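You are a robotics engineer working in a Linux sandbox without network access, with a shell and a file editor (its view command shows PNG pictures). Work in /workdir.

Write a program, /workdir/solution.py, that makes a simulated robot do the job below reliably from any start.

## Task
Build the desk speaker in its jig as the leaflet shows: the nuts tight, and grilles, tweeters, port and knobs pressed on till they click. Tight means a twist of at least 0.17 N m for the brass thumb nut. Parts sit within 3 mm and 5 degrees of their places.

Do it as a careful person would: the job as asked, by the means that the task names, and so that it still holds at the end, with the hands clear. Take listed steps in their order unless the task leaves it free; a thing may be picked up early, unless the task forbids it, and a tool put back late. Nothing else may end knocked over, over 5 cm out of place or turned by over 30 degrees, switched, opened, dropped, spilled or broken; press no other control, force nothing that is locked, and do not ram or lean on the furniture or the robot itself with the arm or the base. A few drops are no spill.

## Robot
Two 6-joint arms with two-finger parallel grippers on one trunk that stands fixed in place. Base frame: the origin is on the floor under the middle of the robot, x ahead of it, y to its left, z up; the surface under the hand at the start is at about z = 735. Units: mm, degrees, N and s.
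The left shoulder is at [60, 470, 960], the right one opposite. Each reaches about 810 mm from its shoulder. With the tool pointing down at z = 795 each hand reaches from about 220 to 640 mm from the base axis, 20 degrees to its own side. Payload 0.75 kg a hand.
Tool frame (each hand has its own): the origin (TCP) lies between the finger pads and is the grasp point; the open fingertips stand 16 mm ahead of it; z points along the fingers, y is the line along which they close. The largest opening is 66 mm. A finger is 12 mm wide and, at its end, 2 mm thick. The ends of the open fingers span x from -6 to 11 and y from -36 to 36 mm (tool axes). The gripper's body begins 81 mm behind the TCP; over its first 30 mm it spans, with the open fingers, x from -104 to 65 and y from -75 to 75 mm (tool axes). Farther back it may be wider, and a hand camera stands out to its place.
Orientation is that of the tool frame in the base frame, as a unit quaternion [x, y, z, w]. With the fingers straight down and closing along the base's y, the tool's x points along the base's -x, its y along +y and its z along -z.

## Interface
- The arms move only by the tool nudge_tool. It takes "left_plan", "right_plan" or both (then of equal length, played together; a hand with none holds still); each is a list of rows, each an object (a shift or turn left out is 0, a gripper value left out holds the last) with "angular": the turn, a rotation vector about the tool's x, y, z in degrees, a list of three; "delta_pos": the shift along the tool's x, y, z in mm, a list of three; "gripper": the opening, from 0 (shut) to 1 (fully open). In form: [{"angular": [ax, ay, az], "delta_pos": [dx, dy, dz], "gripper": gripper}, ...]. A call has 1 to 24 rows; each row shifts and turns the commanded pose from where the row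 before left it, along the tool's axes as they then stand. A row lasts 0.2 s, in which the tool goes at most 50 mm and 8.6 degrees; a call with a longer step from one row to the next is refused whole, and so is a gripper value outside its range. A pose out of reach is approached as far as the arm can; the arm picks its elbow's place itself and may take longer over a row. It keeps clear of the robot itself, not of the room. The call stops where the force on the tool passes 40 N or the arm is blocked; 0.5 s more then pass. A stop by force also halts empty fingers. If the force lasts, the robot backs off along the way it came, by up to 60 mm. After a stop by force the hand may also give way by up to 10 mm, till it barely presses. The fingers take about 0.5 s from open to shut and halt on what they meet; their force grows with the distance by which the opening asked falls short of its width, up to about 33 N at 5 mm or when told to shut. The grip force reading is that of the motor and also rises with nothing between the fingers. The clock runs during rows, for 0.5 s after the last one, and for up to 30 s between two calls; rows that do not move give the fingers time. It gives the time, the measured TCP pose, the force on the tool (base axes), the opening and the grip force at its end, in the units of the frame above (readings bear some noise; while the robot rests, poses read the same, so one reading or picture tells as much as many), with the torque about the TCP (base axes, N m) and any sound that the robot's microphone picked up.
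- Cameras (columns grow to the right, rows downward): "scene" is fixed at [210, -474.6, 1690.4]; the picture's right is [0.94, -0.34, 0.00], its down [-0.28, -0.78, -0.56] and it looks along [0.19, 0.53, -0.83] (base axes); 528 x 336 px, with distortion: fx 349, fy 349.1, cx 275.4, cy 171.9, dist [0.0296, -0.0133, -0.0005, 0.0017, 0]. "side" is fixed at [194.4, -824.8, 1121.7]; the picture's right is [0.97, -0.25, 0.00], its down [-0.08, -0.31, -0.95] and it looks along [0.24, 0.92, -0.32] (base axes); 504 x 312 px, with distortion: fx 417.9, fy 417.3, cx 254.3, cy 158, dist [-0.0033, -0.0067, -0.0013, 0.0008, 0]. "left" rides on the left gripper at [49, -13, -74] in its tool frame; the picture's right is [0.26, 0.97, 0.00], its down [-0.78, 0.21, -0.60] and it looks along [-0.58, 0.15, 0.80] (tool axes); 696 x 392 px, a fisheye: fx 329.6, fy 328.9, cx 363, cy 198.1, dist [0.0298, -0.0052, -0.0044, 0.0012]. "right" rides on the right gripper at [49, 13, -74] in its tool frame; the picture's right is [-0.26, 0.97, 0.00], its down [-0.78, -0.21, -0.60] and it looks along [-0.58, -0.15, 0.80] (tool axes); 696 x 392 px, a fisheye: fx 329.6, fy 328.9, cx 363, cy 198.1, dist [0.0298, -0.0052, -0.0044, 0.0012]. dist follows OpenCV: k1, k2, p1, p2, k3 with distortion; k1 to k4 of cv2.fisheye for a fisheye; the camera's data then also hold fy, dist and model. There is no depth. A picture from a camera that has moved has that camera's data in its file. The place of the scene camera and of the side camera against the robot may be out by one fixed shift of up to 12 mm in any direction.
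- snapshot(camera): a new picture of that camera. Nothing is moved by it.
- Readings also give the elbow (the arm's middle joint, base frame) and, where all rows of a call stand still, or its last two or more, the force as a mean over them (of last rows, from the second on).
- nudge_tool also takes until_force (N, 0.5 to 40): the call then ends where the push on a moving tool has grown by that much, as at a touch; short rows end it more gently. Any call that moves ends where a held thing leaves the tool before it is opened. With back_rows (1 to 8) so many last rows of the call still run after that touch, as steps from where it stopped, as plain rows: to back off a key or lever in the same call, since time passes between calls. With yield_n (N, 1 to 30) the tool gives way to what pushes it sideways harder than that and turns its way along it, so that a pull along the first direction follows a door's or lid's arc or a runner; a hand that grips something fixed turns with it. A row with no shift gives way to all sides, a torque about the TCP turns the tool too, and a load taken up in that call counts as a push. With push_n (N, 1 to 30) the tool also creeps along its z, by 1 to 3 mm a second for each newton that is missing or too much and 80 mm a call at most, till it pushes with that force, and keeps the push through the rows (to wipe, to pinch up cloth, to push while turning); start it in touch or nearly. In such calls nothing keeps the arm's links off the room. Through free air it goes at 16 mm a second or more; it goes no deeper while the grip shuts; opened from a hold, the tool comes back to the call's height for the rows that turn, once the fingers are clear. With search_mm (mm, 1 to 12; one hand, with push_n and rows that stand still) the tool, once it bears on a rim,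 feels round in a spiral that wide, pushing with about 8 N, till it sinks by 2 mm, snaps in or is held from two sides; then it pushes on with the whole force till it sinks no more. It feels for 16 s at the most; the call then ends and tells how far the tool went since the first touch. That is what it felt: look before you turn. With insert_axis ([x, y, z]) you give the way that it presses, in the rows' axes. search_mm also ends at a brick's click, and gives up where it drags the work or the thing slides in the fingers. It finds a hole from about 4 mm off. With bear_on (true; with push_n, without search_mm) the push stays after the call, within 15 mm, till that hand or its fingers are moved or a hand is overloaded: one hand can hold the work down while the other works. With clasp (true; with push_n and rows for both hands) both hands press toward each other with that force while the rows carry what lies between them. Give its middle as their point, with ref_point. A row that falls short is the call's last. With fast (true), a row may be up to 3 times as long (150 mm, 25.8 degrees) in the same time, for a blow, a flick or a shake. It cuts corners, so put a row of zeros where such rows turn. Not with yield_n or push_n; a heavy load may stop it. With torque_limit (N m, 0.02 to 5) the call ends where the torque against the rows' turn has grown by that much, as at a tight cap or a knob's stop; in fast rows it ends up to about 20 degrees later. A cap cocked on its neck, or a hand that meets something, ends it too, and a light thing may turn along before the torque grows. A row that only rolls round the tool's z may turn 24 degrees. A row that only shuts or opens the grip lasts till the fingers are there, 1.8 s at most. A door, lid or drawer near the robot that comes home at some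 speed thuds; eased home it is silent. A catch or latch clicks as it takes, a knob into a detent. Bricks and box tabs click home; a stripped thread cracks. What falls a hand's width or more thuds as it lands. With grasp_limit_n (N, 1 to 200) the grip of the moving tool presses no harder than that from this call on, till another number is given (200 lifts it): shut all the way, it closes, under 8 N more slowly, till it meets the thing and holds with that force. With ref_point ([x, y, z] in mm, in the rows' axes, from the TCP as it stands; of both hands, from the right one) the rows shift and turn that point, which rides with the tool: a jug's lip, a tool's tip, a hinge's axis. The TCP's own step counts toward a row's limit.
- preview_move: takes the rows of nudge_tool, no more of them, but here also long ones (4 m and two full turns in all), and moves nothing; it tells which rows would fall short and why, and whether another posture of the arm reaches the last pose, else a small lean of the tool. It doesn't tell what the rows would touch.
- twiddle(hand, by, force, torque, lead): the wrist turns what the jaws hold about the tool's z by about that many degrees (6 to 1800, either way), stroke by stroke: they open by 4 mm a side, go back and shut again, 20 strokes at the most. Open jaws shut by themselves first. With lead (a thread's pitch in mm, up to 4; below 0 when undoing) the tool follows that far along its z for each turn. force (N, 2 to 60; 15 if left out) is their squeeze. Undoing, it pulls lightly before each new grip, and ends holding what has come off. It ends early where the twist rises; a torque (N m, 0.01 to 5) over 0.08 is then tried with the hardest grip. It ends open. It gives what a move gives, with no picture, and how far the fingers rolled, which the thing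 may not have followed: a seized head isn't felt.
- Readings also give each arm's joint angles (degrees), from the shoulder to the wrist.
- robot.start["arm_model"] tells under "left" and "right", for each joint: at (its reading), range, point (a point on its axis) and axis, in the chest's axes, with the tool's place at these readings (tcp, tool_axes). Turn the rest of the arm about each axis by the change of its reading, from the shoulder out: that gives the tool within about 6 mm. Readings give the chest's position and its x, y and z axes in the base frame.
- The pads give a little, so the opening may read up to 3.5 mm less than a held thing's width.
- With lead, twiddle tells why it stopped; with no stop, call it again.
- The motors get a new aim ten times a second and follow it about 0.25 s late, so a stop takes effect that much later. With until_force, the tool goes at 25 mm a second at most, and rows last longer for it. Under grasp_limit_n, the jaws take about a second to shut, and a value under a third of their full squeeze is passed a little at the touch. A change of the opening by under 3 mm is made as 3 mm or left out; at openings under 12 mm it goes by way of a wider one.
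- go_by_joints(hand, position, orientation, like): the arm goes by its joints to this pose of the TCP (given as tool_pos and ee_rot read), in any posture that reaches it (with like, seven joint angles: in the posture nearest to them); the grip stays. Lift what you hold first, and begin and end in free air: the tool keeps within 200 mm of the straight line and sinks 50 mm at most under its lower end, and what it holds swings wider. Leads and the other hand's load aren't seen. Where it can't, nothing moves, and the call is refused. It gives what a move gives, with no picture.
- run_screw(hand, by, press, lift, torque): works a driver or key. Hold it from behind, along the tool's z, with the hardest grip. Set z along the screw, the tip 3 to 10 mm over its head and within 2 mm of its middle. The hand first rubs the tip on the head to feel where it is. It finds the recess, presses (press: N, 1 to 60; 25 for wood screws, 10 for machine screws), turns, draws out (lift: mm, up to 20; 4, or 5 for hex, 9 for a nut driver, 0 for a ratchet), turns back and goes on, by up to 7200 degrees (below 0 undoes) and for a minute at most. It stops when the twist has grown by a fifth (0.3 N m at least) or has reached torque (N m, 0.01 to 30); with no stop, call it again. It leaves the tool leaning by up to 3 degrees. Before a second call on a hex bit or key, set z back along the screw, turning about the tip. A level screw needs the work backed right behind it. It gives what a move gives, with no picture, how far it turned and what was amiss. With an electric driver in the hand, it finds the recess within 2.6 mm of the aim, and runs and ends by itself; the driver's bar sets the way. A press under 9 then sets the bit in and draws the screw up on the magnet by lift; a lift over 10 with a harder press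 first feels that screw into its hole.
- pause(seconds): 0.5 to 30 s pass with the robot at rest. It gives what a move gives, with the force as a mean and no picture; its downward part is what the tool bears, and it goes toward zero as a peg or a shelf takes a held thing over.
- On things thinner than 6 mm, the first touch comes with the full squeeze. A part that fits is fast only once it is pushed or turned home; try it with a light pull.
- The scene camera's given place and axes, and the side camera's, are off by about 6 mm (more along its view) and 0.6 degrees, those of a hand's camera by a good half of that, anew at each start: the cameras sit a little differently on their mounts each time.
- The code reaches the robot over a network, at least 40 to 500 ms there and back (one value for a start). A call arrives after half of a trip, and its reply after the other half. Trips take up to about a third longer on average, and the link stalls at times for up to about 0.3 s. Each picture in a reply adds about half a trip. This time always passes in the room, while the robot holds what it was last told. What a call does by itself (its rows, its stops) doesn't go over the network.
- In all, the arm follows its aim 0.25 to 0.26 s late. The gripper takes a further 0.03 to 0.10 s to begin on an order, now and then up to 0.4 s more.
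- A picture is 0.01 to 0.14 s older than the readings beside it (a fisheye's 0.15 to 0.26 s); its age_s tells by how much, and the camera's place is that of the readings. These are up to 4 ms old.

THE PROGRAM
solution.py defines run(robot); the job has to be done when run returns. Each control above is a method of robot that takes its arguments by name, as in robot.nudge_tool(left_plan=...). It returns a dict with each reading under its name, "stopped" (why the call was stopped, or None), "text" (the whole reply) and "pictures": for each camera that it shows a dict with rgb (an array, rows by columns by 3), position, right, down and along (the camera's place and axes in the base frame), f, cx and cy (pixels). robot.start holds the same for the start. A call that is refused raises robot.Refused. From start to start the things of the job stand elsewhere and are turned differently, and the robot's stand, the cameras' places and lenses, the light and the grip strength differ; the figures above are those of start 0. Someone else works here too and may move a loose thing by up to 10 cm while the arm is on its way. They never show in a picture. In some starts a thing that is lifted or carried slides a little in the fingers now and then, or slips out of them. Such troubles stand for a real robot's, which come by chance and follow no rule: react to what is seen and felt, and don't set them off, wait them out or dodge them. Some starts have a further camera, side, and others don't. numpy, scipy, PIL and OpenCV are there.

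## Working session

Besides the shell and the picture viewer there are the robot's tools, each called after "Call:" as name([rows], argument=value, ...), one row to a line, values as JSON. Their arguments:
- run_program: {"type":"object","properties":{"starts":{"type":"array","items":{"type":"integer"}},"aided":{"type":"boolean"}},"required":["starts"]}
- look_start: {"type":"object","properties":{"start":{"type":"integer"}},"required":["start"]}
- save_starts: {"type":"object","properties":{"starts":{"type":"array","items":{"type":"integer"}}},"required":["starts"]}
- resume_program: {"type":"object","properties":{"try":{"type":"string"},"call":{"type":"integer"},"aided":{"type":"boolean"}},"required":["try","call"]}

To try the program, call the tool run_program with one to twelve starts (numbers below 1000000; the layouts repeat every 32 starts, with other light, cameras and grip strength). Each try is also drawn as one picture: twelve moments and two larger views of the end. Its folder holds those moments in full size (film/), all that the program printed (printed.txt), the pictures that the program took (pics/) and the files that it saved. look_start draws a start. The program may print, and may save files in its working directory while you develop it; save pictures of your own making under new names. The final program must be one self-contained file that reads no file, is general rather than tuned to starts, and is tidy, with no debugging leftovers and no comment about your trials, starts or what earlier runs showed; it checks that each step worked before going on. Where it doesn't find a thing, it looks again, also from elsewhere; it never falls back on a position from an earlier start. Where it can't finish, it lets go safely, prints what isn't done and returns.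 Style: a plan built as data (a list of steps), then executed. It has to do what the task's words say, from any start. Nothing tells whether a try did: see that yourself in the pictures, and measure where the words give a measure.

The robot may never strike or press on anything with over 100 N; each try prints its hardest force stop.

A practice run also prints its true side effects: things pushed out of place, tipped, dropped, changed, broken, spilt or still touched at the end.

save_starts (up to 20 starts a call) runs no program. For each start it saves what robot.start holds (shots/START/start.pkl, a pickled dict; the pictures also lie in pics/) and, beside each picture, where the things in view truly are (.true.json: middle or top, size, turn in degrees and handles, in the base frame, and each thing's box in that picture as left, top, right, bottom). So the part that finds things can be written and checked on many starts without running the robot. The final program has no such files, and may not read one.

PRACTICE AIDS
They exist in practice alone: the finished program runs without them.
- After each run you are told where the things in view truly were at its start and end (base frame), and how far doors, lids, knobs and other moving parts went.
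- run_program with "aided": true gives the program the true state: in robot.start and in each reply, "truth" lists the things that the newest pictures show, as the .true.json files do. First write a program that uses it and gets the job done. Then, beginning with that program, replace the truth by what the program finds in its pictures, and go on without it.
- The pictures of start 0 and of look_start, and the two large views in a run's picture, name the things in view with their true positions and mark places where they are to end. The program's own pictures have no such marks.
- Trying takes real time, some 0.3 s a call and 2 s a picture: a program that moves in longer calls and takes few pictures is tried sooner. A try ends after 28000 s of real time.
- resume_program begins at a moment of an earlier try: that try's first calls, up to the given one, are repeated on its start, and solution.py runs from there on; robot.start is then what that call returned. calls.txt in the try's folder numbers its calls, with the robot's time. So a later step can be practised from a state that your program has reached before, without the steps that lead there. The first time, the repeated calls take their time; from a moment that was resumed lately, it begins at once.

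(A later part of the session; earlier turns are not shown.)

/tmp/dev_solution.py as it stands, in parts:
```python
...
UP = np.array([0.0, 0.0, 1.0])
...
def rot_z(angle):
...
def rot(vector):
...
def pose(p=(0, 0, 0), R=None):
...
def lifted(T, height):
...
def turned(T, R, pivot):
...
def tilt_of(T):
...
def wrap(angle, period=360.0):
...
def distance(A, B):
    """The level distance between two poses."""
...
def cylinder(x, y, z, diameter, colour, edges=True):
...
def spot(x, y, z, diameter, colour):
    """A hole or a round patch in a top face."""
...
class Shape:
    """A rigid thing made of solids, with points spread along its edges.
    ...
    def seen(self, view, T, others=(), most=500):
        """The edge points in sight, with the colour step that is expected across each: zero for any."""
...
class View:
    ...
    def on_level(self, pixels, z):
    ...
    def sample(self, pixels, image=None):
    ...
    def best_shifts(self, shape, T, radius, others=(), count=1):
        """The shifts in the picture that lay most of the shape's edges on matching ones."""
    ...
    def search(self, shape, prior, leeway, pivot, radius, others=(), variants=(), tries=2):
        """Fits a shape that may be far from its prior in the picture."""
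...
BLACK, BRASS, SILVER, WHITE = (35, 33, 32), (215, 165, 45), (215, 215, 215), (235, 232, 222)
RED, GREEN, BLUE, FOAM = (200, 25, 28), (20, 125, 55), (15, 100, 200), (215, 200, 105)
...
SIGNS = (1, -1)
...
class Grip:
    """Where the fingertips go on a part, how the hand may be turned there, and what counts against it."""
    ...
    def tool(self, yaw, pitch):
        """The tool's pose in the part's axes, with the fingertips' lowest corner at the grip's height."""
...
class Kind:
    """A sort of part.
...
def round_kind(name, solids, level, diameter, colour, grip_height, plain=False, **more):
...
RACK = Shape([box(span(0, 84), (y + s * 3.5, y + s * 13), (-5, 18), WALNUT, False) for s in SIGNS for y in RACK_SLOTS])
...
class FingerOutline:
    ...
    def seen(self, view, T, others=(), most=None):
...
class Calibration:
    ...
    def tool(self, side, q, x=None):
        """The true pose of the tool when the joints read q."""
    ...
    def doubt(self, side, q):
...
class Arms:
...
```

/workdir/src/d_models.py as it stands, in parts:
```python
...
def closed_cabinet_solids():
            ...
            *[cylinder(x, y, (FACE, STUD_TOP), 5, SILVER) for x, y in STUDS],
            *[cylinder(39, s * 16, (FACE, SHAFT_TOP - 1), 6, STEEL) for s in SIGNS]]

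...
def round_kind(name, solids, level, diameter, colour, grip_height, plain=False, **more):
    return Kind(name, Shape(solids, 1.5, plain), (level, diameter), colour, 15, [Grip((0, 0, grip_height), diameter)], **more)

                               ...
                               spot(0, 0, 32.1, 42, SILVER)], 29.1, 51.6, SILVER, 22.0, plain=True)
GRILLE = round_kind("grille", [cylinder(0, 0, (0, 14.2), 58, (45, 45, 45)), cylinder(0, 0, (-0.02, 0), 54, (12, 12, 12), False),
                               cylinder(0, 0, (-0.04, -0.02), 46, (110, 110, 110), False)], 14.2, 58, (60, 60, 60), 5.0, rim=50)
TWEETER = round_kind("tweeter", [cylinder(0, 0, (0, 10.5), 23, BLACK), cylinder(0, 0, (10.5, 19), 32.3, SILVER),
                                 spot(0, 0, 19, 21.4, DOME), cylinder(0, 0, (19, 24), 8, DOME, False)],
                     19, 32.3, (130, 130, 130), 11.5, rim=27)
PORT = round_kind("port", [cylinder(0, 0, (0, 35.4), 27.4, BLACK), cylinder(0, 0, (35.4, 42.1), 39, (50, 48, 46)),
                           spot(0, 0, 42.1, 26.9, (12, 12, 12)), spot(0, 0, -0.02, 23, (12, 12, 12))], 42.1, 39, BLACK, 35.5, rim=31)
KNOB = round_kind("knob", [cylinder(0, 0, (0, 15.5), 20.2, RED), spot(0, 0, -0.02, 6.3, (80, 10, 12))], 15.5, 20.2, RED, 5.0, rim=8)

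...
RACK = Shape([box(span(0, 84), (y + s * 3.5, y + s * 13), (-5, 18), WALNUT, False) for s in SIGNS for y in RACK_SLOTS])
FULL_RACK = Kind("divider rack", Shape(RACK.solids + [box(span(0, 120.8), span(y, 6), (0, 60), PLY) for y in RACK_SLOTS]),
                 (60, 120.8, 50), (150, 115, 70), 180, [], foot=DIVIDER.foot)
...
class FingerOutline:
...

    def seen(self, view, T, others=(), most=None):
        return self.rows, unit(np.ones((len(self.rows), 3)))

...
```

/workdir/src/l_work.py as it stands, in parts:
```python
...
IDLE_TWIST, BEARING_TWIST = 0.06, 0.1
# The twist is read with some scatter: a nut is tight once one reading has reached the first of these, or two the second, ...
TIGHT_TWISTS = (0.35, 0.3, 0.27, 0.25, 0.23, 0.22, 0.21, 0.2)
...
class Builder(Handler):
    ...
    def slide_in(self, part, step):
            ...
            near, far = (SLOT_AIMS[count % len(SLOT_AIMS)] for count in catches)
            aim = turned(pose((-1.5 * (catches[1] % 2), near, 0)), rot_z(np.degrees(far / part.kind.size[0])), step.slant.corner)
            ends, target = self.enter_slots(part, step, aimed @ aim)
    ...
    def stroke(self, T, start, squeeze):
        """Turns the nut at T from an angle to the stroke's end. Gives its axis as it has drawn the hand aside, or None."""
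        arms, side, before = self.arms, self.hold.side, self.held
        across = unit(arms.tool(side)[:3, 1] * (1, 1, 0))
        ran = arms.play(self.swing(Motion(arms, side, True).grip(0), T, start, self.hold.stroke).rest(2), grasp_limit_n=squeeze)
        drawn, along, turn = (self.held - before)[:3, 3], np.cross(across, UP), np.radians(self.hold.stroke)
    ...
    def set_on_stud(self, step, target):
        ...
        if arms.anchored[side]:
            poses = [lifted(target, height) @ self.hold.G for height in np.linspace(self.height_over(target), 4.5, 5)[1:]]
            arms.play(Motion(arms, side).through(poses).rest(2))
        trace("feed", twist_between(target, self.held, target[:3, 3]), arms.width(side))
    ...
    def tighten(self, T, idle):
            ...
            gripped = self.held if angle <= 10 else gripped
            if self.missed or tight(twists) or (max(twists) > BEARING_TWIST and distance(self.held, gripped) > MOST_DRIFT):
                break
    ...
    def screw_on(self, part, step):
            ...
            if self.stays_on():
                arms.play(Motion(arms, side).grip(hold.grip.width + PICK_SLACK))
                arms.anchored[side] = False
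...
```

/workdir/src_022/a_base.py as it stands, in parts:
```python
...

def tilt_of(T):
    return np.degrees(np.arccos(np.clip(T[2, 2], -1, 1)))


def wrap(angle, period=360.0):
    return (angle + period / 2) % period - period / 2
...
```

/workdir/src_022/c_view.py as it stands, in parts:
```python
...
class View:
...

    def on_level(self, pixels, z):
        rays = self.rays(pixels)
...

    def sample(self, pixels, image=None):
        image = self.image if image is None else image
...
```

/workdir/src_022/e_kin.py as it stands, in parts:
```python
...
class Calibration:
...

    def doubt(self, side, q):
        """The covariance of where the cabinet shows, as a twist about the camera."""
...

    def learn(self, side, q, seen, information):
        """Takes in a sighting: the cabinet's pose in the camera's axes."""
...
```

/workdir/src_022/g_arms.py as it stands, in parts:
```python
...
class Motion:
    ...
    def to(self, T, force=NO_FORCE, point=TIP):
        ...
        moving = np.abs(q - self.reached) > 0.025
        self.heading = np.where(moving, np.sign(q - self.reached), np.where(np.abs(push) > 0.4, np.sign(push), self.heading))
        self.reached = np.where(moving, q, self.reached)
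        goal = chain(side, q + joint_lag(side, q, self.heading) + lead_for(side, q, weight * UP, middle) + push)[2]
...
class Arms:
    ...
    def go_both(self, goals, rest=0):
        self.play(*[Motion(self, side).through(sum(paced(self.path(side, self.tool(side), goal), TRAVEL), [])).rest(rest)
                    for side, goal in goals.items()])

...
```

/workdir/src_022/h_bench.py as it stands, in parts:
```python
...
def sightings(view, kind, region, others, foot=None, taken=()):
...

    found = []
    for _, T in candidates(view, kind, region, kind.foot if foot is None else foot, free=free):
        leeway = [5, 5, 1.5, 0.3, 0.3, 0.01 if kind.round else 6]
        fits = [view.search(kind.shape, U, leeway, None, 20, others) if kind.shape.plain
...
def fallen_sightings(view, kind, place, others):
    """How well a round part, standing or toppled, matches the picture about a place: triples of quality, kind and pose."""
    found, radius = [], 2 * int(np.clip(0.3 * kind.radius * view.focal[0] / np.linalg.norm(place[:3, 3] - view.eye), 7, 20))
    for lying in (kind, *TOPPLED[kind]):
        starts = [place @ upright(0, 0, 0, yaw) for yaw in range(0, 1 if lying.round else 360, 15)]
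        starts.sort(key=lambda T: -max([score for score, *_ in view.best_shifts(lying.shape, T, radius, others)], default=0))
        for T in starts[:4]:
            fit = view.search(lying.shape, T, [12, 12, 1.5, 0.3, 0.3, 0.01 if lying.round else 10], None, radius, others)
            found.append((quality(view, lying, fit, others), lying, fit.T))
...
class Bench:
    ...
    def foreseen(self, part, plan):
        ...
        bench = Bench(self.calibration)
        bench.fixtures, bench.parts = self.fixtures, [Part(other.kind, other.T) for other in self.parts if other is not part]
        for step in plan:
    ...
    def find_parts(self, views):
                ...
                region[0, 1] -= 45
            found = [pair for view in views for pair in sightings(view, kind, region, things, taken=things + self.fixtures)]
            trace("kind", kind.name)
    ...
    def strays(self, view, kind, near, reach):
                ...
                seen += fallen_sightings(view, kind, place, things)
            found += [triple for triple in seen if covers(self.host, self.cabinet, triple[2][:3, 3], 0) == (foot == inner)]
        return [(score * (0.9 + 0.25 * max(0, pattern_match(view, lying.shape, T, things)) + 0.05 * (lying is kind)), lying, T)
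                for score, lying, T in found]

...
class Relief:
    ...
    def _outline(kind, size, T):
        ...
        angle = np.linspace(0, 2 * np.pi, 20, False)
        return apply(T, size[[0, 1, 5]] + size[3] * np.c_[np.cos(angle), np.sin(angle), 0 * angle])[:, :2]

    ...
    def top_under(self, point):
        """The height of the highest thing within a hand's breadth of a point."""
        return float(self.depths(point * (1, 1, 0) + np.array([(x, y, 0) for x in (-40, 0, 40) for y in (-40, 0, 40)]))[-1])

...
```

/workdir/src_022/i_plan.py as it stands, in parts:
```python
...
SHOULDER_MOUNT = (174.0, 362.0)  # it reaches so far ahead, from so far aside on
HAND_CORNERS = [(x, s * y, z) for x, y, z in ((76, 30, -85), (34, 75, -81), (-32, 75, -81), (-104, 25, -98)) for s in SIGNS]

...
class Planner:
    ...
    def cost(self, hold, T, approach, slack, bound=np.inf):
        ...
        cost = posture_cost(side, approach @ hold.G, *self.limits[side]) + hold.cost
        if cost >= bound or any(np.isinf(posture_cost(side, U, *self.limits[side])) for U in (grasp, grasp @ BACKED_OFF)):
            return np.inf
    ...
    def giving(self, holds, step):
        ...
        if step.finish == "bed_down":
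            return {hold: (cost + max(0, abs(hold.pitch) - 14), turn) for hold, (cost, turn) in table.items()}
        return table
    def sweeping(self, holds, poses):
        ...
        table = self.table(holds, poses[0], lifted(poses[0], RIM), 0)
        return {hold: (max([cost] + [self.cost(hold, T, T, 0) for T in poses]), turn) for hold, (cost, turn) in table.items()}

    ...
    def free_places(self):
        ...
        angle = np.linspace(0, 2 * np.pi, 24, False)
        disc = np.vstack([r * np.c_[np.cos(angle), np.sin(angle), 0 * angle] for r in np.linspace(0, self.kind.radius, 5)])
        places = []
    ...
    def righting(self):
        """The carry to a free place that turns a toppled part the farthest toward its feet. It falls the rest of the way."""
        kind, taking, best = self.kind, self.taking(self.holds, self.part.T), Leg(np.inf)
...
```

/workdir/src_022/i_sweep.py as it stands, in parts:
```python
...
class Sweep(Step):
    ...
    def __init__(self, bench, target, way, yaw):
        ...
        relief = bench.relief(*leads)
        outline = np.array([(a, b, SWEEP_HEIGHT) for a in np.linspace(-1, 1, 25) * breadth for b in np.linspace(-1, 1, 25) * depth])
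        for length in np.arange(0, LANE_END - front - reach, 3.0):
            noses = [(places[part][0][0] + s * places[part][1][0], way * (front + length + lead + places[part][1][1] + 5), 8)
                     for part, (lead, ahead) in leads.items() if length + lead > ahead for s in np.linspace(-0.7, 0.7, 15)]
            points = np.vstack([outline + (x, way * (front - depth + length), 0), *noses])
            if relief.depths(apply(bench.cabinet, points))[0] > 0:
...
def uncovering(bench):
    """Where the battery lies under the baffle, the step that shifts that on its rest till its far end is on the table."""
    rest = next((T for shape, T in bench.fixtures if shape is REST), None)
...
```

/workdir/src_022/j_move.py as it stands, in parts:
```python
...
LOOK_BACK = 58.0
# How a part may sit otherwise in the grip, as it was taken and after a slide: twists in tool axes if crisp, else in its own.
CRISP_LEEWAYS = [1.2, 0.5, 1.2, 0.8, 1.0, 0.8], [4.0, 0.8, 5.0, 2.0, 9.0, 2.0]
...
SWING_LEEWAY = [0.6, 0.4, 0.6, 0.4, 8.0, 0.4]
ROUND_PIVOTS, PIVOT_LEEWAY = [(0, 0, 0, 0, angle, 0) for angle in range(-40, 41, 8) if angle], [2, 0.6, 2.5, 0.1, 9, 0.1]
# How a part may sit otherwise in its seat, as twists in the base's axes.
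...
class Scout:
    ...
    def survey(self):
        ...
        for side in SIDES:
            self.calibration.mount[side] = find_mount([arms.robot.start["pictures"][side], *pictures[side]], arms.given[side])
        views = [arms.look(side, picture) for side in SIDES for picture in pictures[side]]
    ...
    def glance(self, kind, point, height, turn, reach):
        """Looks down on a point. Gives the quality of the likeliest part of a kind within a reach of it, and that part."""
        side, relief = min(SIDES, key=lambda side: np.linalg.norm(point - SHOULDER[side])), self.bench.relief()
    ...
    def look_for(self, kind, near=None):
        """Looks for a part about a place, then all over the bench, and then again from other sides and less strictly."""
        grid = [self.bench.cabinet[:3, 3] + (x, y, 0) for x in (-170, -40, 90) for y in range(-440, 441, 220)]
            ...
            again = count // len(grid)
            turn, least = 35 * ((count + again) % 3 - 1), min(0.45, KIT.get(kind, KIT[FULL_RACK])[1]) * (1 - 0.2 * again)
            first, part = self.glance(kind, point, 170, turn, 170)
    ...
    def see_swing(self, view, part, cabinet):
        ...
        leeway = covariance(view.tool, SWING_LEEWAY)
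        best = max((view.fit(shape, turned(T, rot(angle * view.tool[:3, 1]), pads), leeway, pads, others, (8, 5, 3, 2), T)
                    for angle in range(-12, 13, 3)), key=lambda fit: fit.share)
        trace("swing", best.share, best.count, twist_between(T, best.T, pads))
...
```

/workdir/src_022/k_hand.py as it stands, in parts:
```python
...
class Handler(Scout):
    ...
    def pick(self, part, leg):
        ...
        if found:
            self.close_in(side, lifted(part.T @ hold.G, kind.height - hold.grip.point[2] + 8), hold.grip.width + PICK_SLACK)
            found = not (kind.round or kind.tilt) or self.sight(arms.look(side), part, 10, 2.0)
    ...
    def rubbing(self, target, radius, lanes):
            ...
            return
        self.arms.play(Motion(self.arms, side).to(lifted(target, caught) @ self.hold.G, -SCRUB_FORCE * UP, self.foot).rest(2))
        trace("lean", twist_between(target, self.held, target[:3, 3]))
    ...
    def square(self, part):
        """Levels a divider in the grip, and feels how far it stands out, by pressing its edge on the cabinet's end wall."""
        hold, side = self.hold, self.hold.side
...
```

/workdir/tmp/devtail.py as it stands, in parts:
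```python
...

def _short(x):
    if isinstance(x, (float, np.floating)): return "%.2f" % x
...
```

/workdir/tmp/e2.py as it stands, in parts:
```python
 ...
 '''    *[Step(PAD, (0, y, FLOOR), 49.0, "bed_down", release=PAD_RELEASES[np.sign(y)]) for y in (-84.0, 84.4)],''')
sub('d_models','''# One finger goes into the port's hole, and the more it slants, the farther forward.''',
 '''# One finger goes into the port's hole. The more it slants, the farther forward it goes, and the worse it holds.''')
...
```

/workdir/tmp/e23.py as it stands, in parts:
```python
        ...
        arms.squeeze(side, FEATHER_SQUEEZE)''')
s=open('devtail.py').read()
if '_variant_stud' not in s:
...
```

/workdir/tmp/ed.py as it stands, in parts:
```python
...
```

```bash
cd /workdir/tmp; cat > e3.py <<'EOF'
exec(open('ed.py').read())
def brk(f,before,after,indent):
    """break the line between two pieces of text"""
    sub(f,before+' '+after,before+'\n'+' '*indent+after)
brk('d_models','(level, diameter), colour, 15,','[Grip((0, 0, grip_height), diameter)], **more)',16)
block('d_models','GRILLE = round_kind(','TWEETER = ','''GRILLE = round_kind("grille", [cylinder(0, 0, (0, 14.2), 58, (45, 45, 45)),
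                               cylinder(0, 0, (-0.02, 0), 54, (12, 12, 12), False),
                               cylinder(0, 0, (-0.04, -0.02), 46, (110, 110, 110), False)],
                    14.2, 58, (60, 60, 60), 5.0, rim=50)
''')
brk('d_models','spot(0, 0, -0.02, 23, (12, 12, 12))],','42.1, 39, BLACK',18)
brk('d_models','6.3, (80, 10, 12))],','15.5, 20.2, RED',18)
brk('d_models','FULL_RACK = Kind("divider rack",','Shape(RACK.solids',17)
sub('g_arms','''        self.heading = np.where(moving, np.sign(q - self.reached), np.where(np.abs(push) > 0.4, np.sign(push), self.heading))''',
'''        self.heading = np.where(moving, np.sign(q - self.reached),
                                np.where(np.abs(push) > 0.4, np.sign(push), self.heading))''')
sub('g_arms','''        self.play(*[Motion(self, side).through(sum(paced(self.path(side, self.tool(side), goal), TRAVEL), [])).rest(rest)
                    for side, goal in goals.items()])''','''        runs = {side: paced(self.path(side, self.tool(side), goal), TRAVEL) for side, goal in goals.items()}
        self.play(*[Motion(self, side).through(sum(runs[side], [])).rest(rest) for side in goals])''')
sub('h_bench','How well a round part, standing or toppled, matches the picture about a place: triples of quality, kind and pose.','How well a round part, standing or toppled, matches the picture about a place: quality, kind and pose.')
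sub('h_bench','''    found, radius = [], 2 * int(np.clip(0.3 * kind.radius * view.focal[0] / np.linalg.norm(place[:3, 3] - view.eye), 7, 20))
''','''    found = []
    radius = 2 * int(np.clip(0.3 * kind.radius * view.focal[0] / np.linalg.norm(place[:3, 3] - view.eye), 7, 20))
''')
brk('h_bench','view.best_shifts(lying.shape, T, radius, others)],','default=0))',39)
sub('h_bench','''            fit = view.search(lying.shape, T, [12, 12, 1.5, 0.3, 0.3, 0.01 if lying.round else 10], None, radius, others)''',
'''            leeway = [12, 12, 1.5, 0.3, 0.3, 0.01 if lying.round else 10]
            fit = view.search(lying.shape, T, leeway, None, radius, others)''')
sub('h_bench','''        bench.fixtures, bench.parts = self.fixtures, [Part(''','''        bench.fixtures = self.fixtures
        bench.parts = [Part(''')
brk('h_bench','found = [pair for view in views','for pair in sightings(view, kind, region, things, taken',21)
brk('h_bench','found += [triple for triple in seen','if covers(self.host, self.cabinet, triple',22)
brk('h_bench','+ 0.05 * (lying is kind)),','lying, T)',17)
sub('h_bench','''                 lying, T)
                for score, lying, T in found]''','''                 lying, T) for score, lying, T in found]''')
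sub('h_bench','''        return float(self.depths(point * (1, 1, 0) + np.array([(x, y, 0) for x in (-40, 0, 40) for y in (-40, 0, 40)]))[-1])''',
'''        about = np.array([(x, y, 0) for x in (-40, 0, 40) for y in (-40, 0, 40)])
        return float(self.depths(point * (1, 1, 0) + about)[-1])''')
brk('i_plan','(-32, 75, -81), (-104, 25, -98))','for s in SIGNS]',16)
brk('i_plan','np.isinf(posture_cost(side, U, *self.limits[side]))','for U in (grasp',32)
brk('i_plan','for T in poses]), turn)','for hold, (cost, turn) in table',16)
brk('i_plan','np.sin(angle), 0 * angle]','for r in np.linspace(0, self.kind.radius',26)
sub('i_plan','The carry to a free place that turns a toppled part the farthest toward its feet. It falls the rest of the way.','The carry to a free place that turns a toppled part the farthest toward its feet. It falls the rest.')
brk('i_sweep','for a in np.linspace(-1, 1, 25) * breadth','for b in np.linspace',28)
sub('i_sweep','''            noses = [(places[part][0][0] + s * places[part][1][0], way * (front + length + lead + places[part][1][1] + 5), 8)
                     for part, (lead, ahead) in leads.items() if length + lead > ahead for s in np.linspace(-0.7, 0.7, 15)]
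''','''            moving = [(*places[part], lead) for part, (lead, ahead) in leads.items() if length + lead > ahead]
            noses = [(middle[0] + s * half[0], way * (front + length + lead + half[1] + 5), 8)
                     for middle, half, lead in moving for s in np.linspace(-0.7, 0.7, 15)]
''')
sub('i_sweep','Where the battery lies under the baffle, the step that shifts that on its rest till its far end is on the table.','Where the battery lies under the baffle, the step that shifts that on its rest till its far end is down.')
sub('j_move','# How a part may sit otherwise in the grip, as it was taken and after a slide: twists in tool axes if crisp, else in its own.','# How a part may sit otherwise in the grip, as it was taken and after a slide.\n# These are twists in the tool\'s axes if the part is crisp, else in its own.')
sub('j_move','ROUND_PIVOTS, PIVOT_LEEWAY = [(0, 0, 0, 0, angle, 0) for angle in range(-40, 41, 8) if angle], [2, 0.6, 2.5, 0.1, 9, 0.1]','ROUND_PIVOTS = [(0, 0, 0, 0, angle, 0) for angle in range(-40, 41, 8) if angle]\nPIVOT_LEEWAY = [2, 0.6, 2.5, 0.1, 9, 0.1]')
sub('j_move','''            self.calibration.mount[side] = find_mount([arms.robot.start["pictures"][side], *pictures[side]], arms.given[side])''',
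'''            first = arms.robot.start["pictures"][side]
            self.calibration.mount[side] = find_mount([first, *pictures[side]], arms.given[side])''')
sub('j_move','Looks down on a point. Gives the quality of the likeliest part of a kind within a reach of it, and that part.','Looks down on a point. Gives the quality of the likeliest part of a kind within reach, and that part.')
sub('j_move','Looks for a part about a place, then all over the bench, and then again from other sides and less strictly.','Looks for a part about a place, then all over the bench, then again from other sides and less strictly.')
sub('j_move','''            turn, least = 35 * ((count + again) % 3 - 1), min(0.45''','''            turn = 35 * ((count + again) % 3 - 1)
            least = min(0.45''')
sub('j_move','''        best = max((view.fit(shape, turned(T, rot(angle * view.tool[:3, 1]), pads), leeway, pads, others, (8, 5, 3, 2), T)
                    for angle in range(-12, 13, 3)), key=lambda fit: fit.share)''','''        starts = [turned(T, rot(angle * view.tool[:3, 1]), pads) for angle in range(-12, 13, 3)]
        best = max((view.fit(shape, U, leeway, pads, others, (8, 5, 3, 2), T) for U in starts),
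                   key=lambda fit: fit.share)''')
brk('k_hand','kind.height - hold.grip.point[2] + 8),','hold.grip.width + PICK_SLACK)',26)
sub('k_hand','''        self.arms.play(Motion(self.arms, side).to(lifted(target, caught) @ self.hold.G, -SCRUB_FORCE * UP, self.foot).rest(2))''',
'''        leaning = Motion(self.arms, side).to(lifted(target, caught) @ self.hold.G, -SCRUB_FORCE * UP, self.foot)
        self.arms.play(leaning.rest(2))''')
sub('k_hand',"Levels a divider in the grip, and feels how far it stands out, by pressing its edge on the cabinet's end wall.","Levels a divider in the grip, and feels how far it stands out, by pressing its edge on the end wall.")
sub('l_work','# The twist is read with some scatter: a nut is tight once one reading has reached the first of these, or two the second, ...','# The twist is read with some scatter. A nut is tight once one reading has reached the first of these,\n# or two have reached the second, and so on.')
sub('l_work','''            aim = turned(pose((-1.5 * (catches[1] % 2), near, 0)), rot_z(np.degrees(far / part.kind.size[0])), step.slant.corner)''',
'''            swing = rot_z(np.degrees(far / part.kind.size[0]))
            aim = turned(pose((-1.5 * (catches[1] % 2), near, 0)), swing, step.slant.corner)''')
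sub('l_work',"Turns the nut at T from an angle to the stroke's end. Gives its axis as it has drawn the hand aside, or None.","Turns the nut at T from an angle to the stroke's end. Gives its axis as it draws the hand aside, or None.")
sub('l_work','''        ran = arms.play(self.swing(Motion(arms, side, True).grip(0), T, start, self.hold.stroke).rest(2), grasp_limit_n=squeeze)''',
'''        motion = self.swing(Motion(arms, side, True).grip(0), T, start, self.hold.stroke)
        ran = arms.play(motion.rest(2), grasp_limit_n=squeeze)''')
sub('l_work','''            poses = [lifted(target, height) @ self.hold.G for height in np.linspace(self.height_over(target), 4.5, 5)[1:]]
            arms.play(Motion(arms, side).through(poses).rest(2))''','''            heights = np.linspace(self.height_over(target), 4.5, 5)[1:]
            arms.play(Motion(arms, side).through([lifted(target, height) @ self.hold.G for height in heights]).rest(2))''')
sub('l_work','''            if self.missed or tight(twists) or (max(twists) > BEARING_TWIST and distance(self.held, gripped) > MOST_DRIFT):''',
'''            slipping = max(twists) > BEARING_TWIST and distance(self.held, gripped) > MOST_DRIFT
            if self.missed or tight(twists) or slipping:''')
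block('a_base','def tilt_of(T):','def wrap(','')
block('c_view','    def on_level(self','    def sample(','')
block('e_kin','    def doubt(self','    def learn(','')
sub('d_models','''    def seen(self, view, T, others=(), most=None):
        return self.rows''','''    def seen(self, *_):
        return self.rows''')
s=open('devtail.py').read()
open('devtail.py','w').write(s.replace('def _short(x):','def tilt_of(T):\n    return np.degrees(np.arccos(np.clip(T[2, 2], -1, 1)))\n\n\ndef _short(x):'))
EOF
grep -n "\.seen(" ../src/*.py; cat /tmp/mock8.out; grep -vE "stroke|tighten|centred|places|kind" /tmp/mock/trace.txt | sed -n '/LEG baffle/,$p' | cut -c1-170 | head -70; tail -3 /tmp/mock/trace.txt; ps aux | grep mock | head -3
```

```text
../src/c_view.py:117:            rows, steps = shape.seen(self, T, others)
../src/c_view.py:138:        rows, steps = shape.seen(self, T, others, most=300)
151 283s feed -3.50 [0.23 0.48 -2.41 0.11 -0.03 -0.04]
159 302s kind nut
159 302s places [([0.98, 0.97], [602.0, -79.0]), ([0.88], [438.0, -365.0])]
agent    19702  0.0  0.0   7696  3208 ?        S    01:09   0:00 timeout 560 python3 mock.py 8 0,1,6,7,10
agent    19777  0.0  0.0   4320  2680 ?        S    01:11   0:00 grep mock
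```

```bash
cd /workdir/tmp; sed -i 's/def seen(self, \*_):/def seen(self, *_, **__):/' e3.py; python3 - <<'EOF'
s=open('e3.py').read()
i=s.index("sub('d_models','''    def seen(self, view"); j=s.index("s=open('devtail.py')")
open('e3.py','w').write(s[:i]+s[j:])
EOF
python3 e3.py && python3 build.py final && python3 lint.py ../solution.py; python3 build.py; sleep 120; cat /tmp/mock8.out; grep -vE "stroke|tighten|centred|places|kind" /tmp/mock/trace.txt | sed -n '/LEG baffle/,$p' | cut -c1-170 | head -70
```

```text
unused arg seen view 677
unused arg seen T 677
unused arg seen others 677
unused arg seen most 677
320 592s LEG baffle 3.31 lay_in left 4 0 [409.9 358.2 755.0] -89.91 [480.3 30.2 804.0] -89.94
323 597s sight baffle 1.00 378 1.00 [-0.17 0.17 -0.02 -0.03 0.01 0.03]
325 602s down [-0.14 0.37 -0.47]
326 603s shut 31.50 0 [-0.14 0.37 -0.47]
331 612s held baffle 0.97 149 [0.10 -0.35 -0.05 0.04 0.01 0.05] 0.97 [0.10 -0.35 -0.06 0.04 0.01 0.05]
331 612s host 0.97 220 [-0.01 0.09 0.24 -0.09 -0.07 0.03]
331 612s line up [-36.0 -45.1 -22.9 -0.02 -0.02 0.03]
333 615s held baffle 0.99 153 [0.02 -0.01 -0.02 0.01 0.00 0.01] 0.99 [0.02 -0.01 -0.03 0.01 0.01 0.01]
333 615s host 0.00 0 [-0.00 -0.00 0.00 0.00 0.00 0.00]
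333 615s line up [-0.08 -0.09 -0.80 0.06 0.02 0.01]
334 616s feed 22.30 [0.28 -0.21 23.5 -0.10 -0.06 0.00]
335 618s feed 19.01 [0.33 -0.17 20.2 -0.11 -0.08 0.02]
336 620s feed 15.72 [0.29 -0.14 16.9 -0.08 -0.06 0.03]
337 621s feed 12.43 [0.36 -0.10 13.7 -0.08 -0.10 0.03]
338 623s feed 9.17 [0.41 -0.06 10.5 -0.07 -0.10 0.05]
339 625s feed 5.98 [0.37 -0.08 7.29 -0.07 -0.09 -0.02]
340 626s feed 2.79 [0.42 -0.11 4.01 -0.07 -0.10 0.02]
341 628s feed -0.49 [0.40 -0.23 0.71 -0.08 -0.12 0.00]
342 630s feed -2.00 [0.39 -0.09 -0.70 -0.05 -0.08 0.03]
346 635s seated baffle 1.00 368 0.99 [0.10 -0.28 0.29 -0.08 -0.01 0.12]
346 635s LEG nut 3.54 screw_on left 0 225 [361.2 91.0 735.0] 0.00 [430.2 150.1 813.0] 75.06
349 640s sight nut 1.00 97 0.99 [0.11 0.26 0.10 0.04 -0.07 -0.00]
351 643s sight nut 0.99 94 0.98 [-0.08 0.06 0.04 -0.07 -0.02 0.00]
352 645s down [-0.25 -0.36 -0.80]
353 646s shut 23.50 0 [-0.25 -0.36 -0.80]
359 660s held nut 0.98 62 [-0.04 0.37 -0.02 0.00 0.00 0.00] 0.98 [-0.04 0.37 -0.02 0.00 0.00 0.00]
359 660s host 0.97 335 [-0.34 -0.53 0.31 0.22 -0.13 0.13]
359 660s line up [-0.54 -0.54 -16.2 0.29 -0.10 0.08]
361 662s held nut 1.00 63 [0.00 -0.00 -0.01 0.00 0.00 0.00] 1.00 [0.00 -0.00 -0.01 0.00 0.00 0.00]
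361 662s host 0.88 249 [-0.25 -0.38 0.06 -0.08 -0.06 0.11]
361 662s line up [-0.22 0.17 -1.18 -0.22 0.12 -0.05]
362 663s settle [0.06 -0.08 0.45 -0.00 -0.07 -0.00]
364 666s feed [0.09 -0.16 7.16 -0.02 -0.07 0.03] 23.50
365 669s pulled [-0.35 0.33 18.6] 23.50 23.50
368 671s held nut 0.98 62 [0.01 -0.01 -0.02 0.00 0.01 -0.00] 0.98 [0.01 -0.01 -0.02 0.00 0.01 -0.00]
368 671s host 0.95 315 [-0.31 -0.54 0.35 0.28 -0.18 0.08]
368 671s line up [0.42 -0.58 -14.4 0.15 -0.29 0.12]
370 673s held nut 1.00 63 [-0.01 0.01 0.01 0.00 0.00 0.00] 1.00 [-0.01 0.01 0.02 0.00 0.00 0.00]
370 673s host 0.96 308 [-0.34 -0.54 0.41 0.29 -0.15 0.13]
370 673s line up [-0.20 -0.01 -0.46 0.06 0.03 0.04]
371 675s settle [0.12 0.07 0.08 -0.02 -0.02 0.05]
373 678s feed [0.15 -0.03 6.98 -0.06 -0.03 0.05] 23.50
374 680s pulled [-0.36 0.33 18.7] 23.50 23.50
377 683s held nut 0.98 62 [0.01 -0.01 -0.02 0.00 0.00 -0.00] 0.98 [0.01 -0.01 -0.02 0.00 0.00 0.00]
377 683s host 0.96 320 [-0.30 -0.56 0.37 0.29 -0.14 0.11]
377 683s line up [0.31 -0.69 -14.4 0.16 -0.26 0.14]
379 685s held nut 1.00 63 [-0.01 0.01 0.02 0.00 0.00 0.00] 1.00 [-0.01 0.01 0.02 0.00 0.00 0.00]
379 685s host 0.96 304 [-0.38 -0.49 0.39 0.31 -0.17 0.11]
379 685s line up [-0.23 -0.05 -0.48 0.07 -0.01 0.02]
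380 686s settle [-0.15 0.31 0.20 0.01 0.03 0.02]
382 689s feed [0.18 -0.07 7.00 -0.04 -0.00 0.04] 23.50
383 692s pulled [-0.32 0.29 18.7] 23.50 23.50
387 698s held nut 1.00 63 [0.00 0.00 0.00 0.00 0.00 0.00] 1.00 [0.00 0.00 -0.00 0.00 0.00 0.00]
388 699s feed 20.25 [-0.03 0.25 20.6 -0.00 0.01 0.00]
389 701s feed 16.06 [0.12 0.05 16.5 -0.05 0.01 0.05]
390 703s feed 11.97 [0.20 -0.05 12.5 -0.05 -0.01 0.04]
391 704s feed 7.97 [0.25 -0.13 8.59 -0.08 -0.03 0.03]
392 706s feed 4.09 [0.20 -0.11 4.71 -0.05 -0.01 0.03]
393 708s feed 0.21 [0.15 0.02 0.61 -0.03 -0.01 0.02]
394 709s feed -3.50 [0.10 0.05 -3.06 -0.03 -0.00 0.02]
395 713s TROUBLE nut it does not get on its stud
395 713s LEG nut 3.80 screw_on left 0 195 [361.2 91.3 735.1] 0.00 [430.2 150.1 813.0] 45.06
398 715s sight nut 0.99 96 0.98 [0.16 -0.03 -0.13 -0.03 0.09 0.00]
400 718s sight nut 0.99 94 0.98 [-0.04 0.05 0.11 -0.00 -0.02 -0.00]
401 720s down [-0.20 -0.37 -0.90]
402 721s shut 23.50 0 [-0.20 -0.37 -0.90]
407 732s held nut 0.98 62 [0.00 0.39 -0.10 -0.00 -0.00 0.00] 0.98 [0.00 0.40 -0.10 -0.00 -0.00 0.00]
407 732s host 0.96 328 [-0.26 -0.57 0.35 0.27 -0.19 0.11]
407 732s line up [-0.49 -0.67 -16.4 0.30 -0.11 0.09]
409 734s held nut 1.00 63 [-0.01 0.01 0.01 -0.00 -0.00 0.00] 1.00 [-0.01 0.01 0.01 -0.00 -0.00 0.00]
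```

```bash
cd /workdir/tmp; pkill -f mock.py; python3 b1.py | awk '{ok=0; for(i=1;i<=NF;i++){v=$i; gsub(/[\[\]]/,"",v); if(i>11 && v+0!=0 && (v+0>=3||v+0<=-3)) ok=1}; if(ok||/LOST/) print}'; python3 b1.py | awk '{c[$3]++} END{for(k in c) printf "%s:%s ",k,c[k]}'; echo; sed -n '/^5[12][0-9] /p' ../runs/018_start36/trace.txt | cut -c1-220 | head -24
```

```text
1615 l 0 w30.4 miss x0.8 z4.8 held x1.1 z0.4 piv [6. 4.] 
1631 l 8 w30.2 miss x0.1 z-0.1 held x0.0 z0.0 piv [0.] LOST
1836 l 8 w29.8 miss x1.2 z0.4 held x0.5 z-0.5 piv [-3. -7.] LOST
2188 l 8 w30.2 miss x-0.4 z1.7 held x-0.4 z-0.0 piv [-4. -0.] 
1512 l 16 w30.1 miss x0.1 z0.0 held x-1.3 z0.3 piv [-4. -1.] 
2176 l 16 w30.1 miss x-0.2 z0.3 held x-1.1 z1.1 piv [-6. -1.] 
1526 l 24 w32.1 miss x2.4 z7.8 held x-0.7 z0.9 piv [-4. -3. -2. -2. -3.  0.  0.  0. -0. -0.] 
1527 l 24 w30.8 miss x-0.3 z0.1 held x-0.2 z3.4 piv [-5.  1. -0.] 
1628 l 24 w31.2 miss x1.2 z0.1 held x-1.2 z1.2 piv [-11.   0.] 
166 l 24 w31.0 miss x0.5 z0.0 held x0.0 z0.0 piv [0.] LOST
1837 l 24 w30.8 miss x0.8 z0.3 held x-0.3 z3.3 piv [-8.  0.] 
1928 l 24 w31.2 miss x0.7 z-0.3 held x-0.1 z4.7 piv [-0. -6. -1.] 
2070 l 24 w30.1 miss x0.2 z0.2 held x-0.9 z1.9 piv [-9.] LOST
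2081 l 24 w30.4 miss x0.2 z0.2 held x-1.3 z2.2 piv [-8. -0.] 
2082 l 24 w30.9 miss x-0.1 z0.5 held x-0.7 z0.2 piv [ 0. -3. -1.] 
2182 l 24 w30.4 miss x0.5 z-0.3 held x-1.3 z2.1 piv [-6. -0.] 
2269 l 24 w30.2 miss x0.5 z-0.6 held x-1.3 z1.5 piv [-10.  -0.] 
2291 l 24 w31.4 miss x1.0 z1.3 held x-1.2 z0.3 piv [-3. -0.] 
2294 l 24 w31.1 miss x0.7 z0.1 held x-2.4 z2.6 piv [-10.   0.] 
1615 l 28 w31.3 miss x1.9 z0.2 held x-0.7 z-0.2 piv [ 0. -0. -4. -1.] 
1516 l 36 w31.7 miss x1.3 z0.4 held x-0.3 z0.8 piv [-4.  1.] 
1526 l 36 w34.8 miss x3.5 z6.8 held x1.9 z1.8 piv [6. 2.] LOST
2085 l 36 w31.6 miss x0.4 z0.3 held x-0.5 z0.8 piv [-3.  2. -0.] 
2280 l 36 w29.2 miss x-1.0 z-1.7 held x0.0 z0.0 piv [0.] LOST
0:4 8:53 16:9 24:22 28:1 36:9 
512 1085s sight baffle 1.00 386 0.93 [-0.20 0.24 1.58 0.06 -0.20 -0.09]
514 1091s down [0.79 -0.82 0.04]
515 1092s shut 29.80 33.20 [1.18 -1.01 0.36]
520 1102s held baffle 0.92 167 [0.54 1.32 -0.54 -0.39 -2.72 2.14] 0.91 [0.57 1.34 -0.46 -0.42 -2.75 2.16]
520 1102s host 0.78 168 [-0.59 -0.68 -1.27 0.05 -0.21 0.19]
520 1102s line up [-39.6 3.59 -30.1 3.36 1.17 2.40]
522 1105s held baffle 0.39 69 [0.82 -0.06 -0.87 -1.00 -1.26 -0.24] 0.93 [-0.42 0.00 0.47 -2.91 -6.51 -0.19]
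522 1105s host 0.83 53 [9.16 0.40 3.07 0.10 -0.28 1.84]
522 1105s line up [-18.9 2.31 -23.9 8.20 5.66 -1.75]
523 1108s SAID nudge_tool stopped in row 7 (left hand): the held thing left the tool; the commanded pose is now the measured one stopped in row 7 (left hand): the held thing left the tool; the commanded pose is now the m
523 1108s LOST baffle it slipped out of the fingers
527 1114s places []
527 1114s look for baffle [474.4 26.3 833.7] False None
```

```bash
cd /workdir/tmp; python3 build.py; cd ..; cp -r src src_023; python3 -c "import solution" && tail -1 solution.py
```

```text
_STEPS = {}
```

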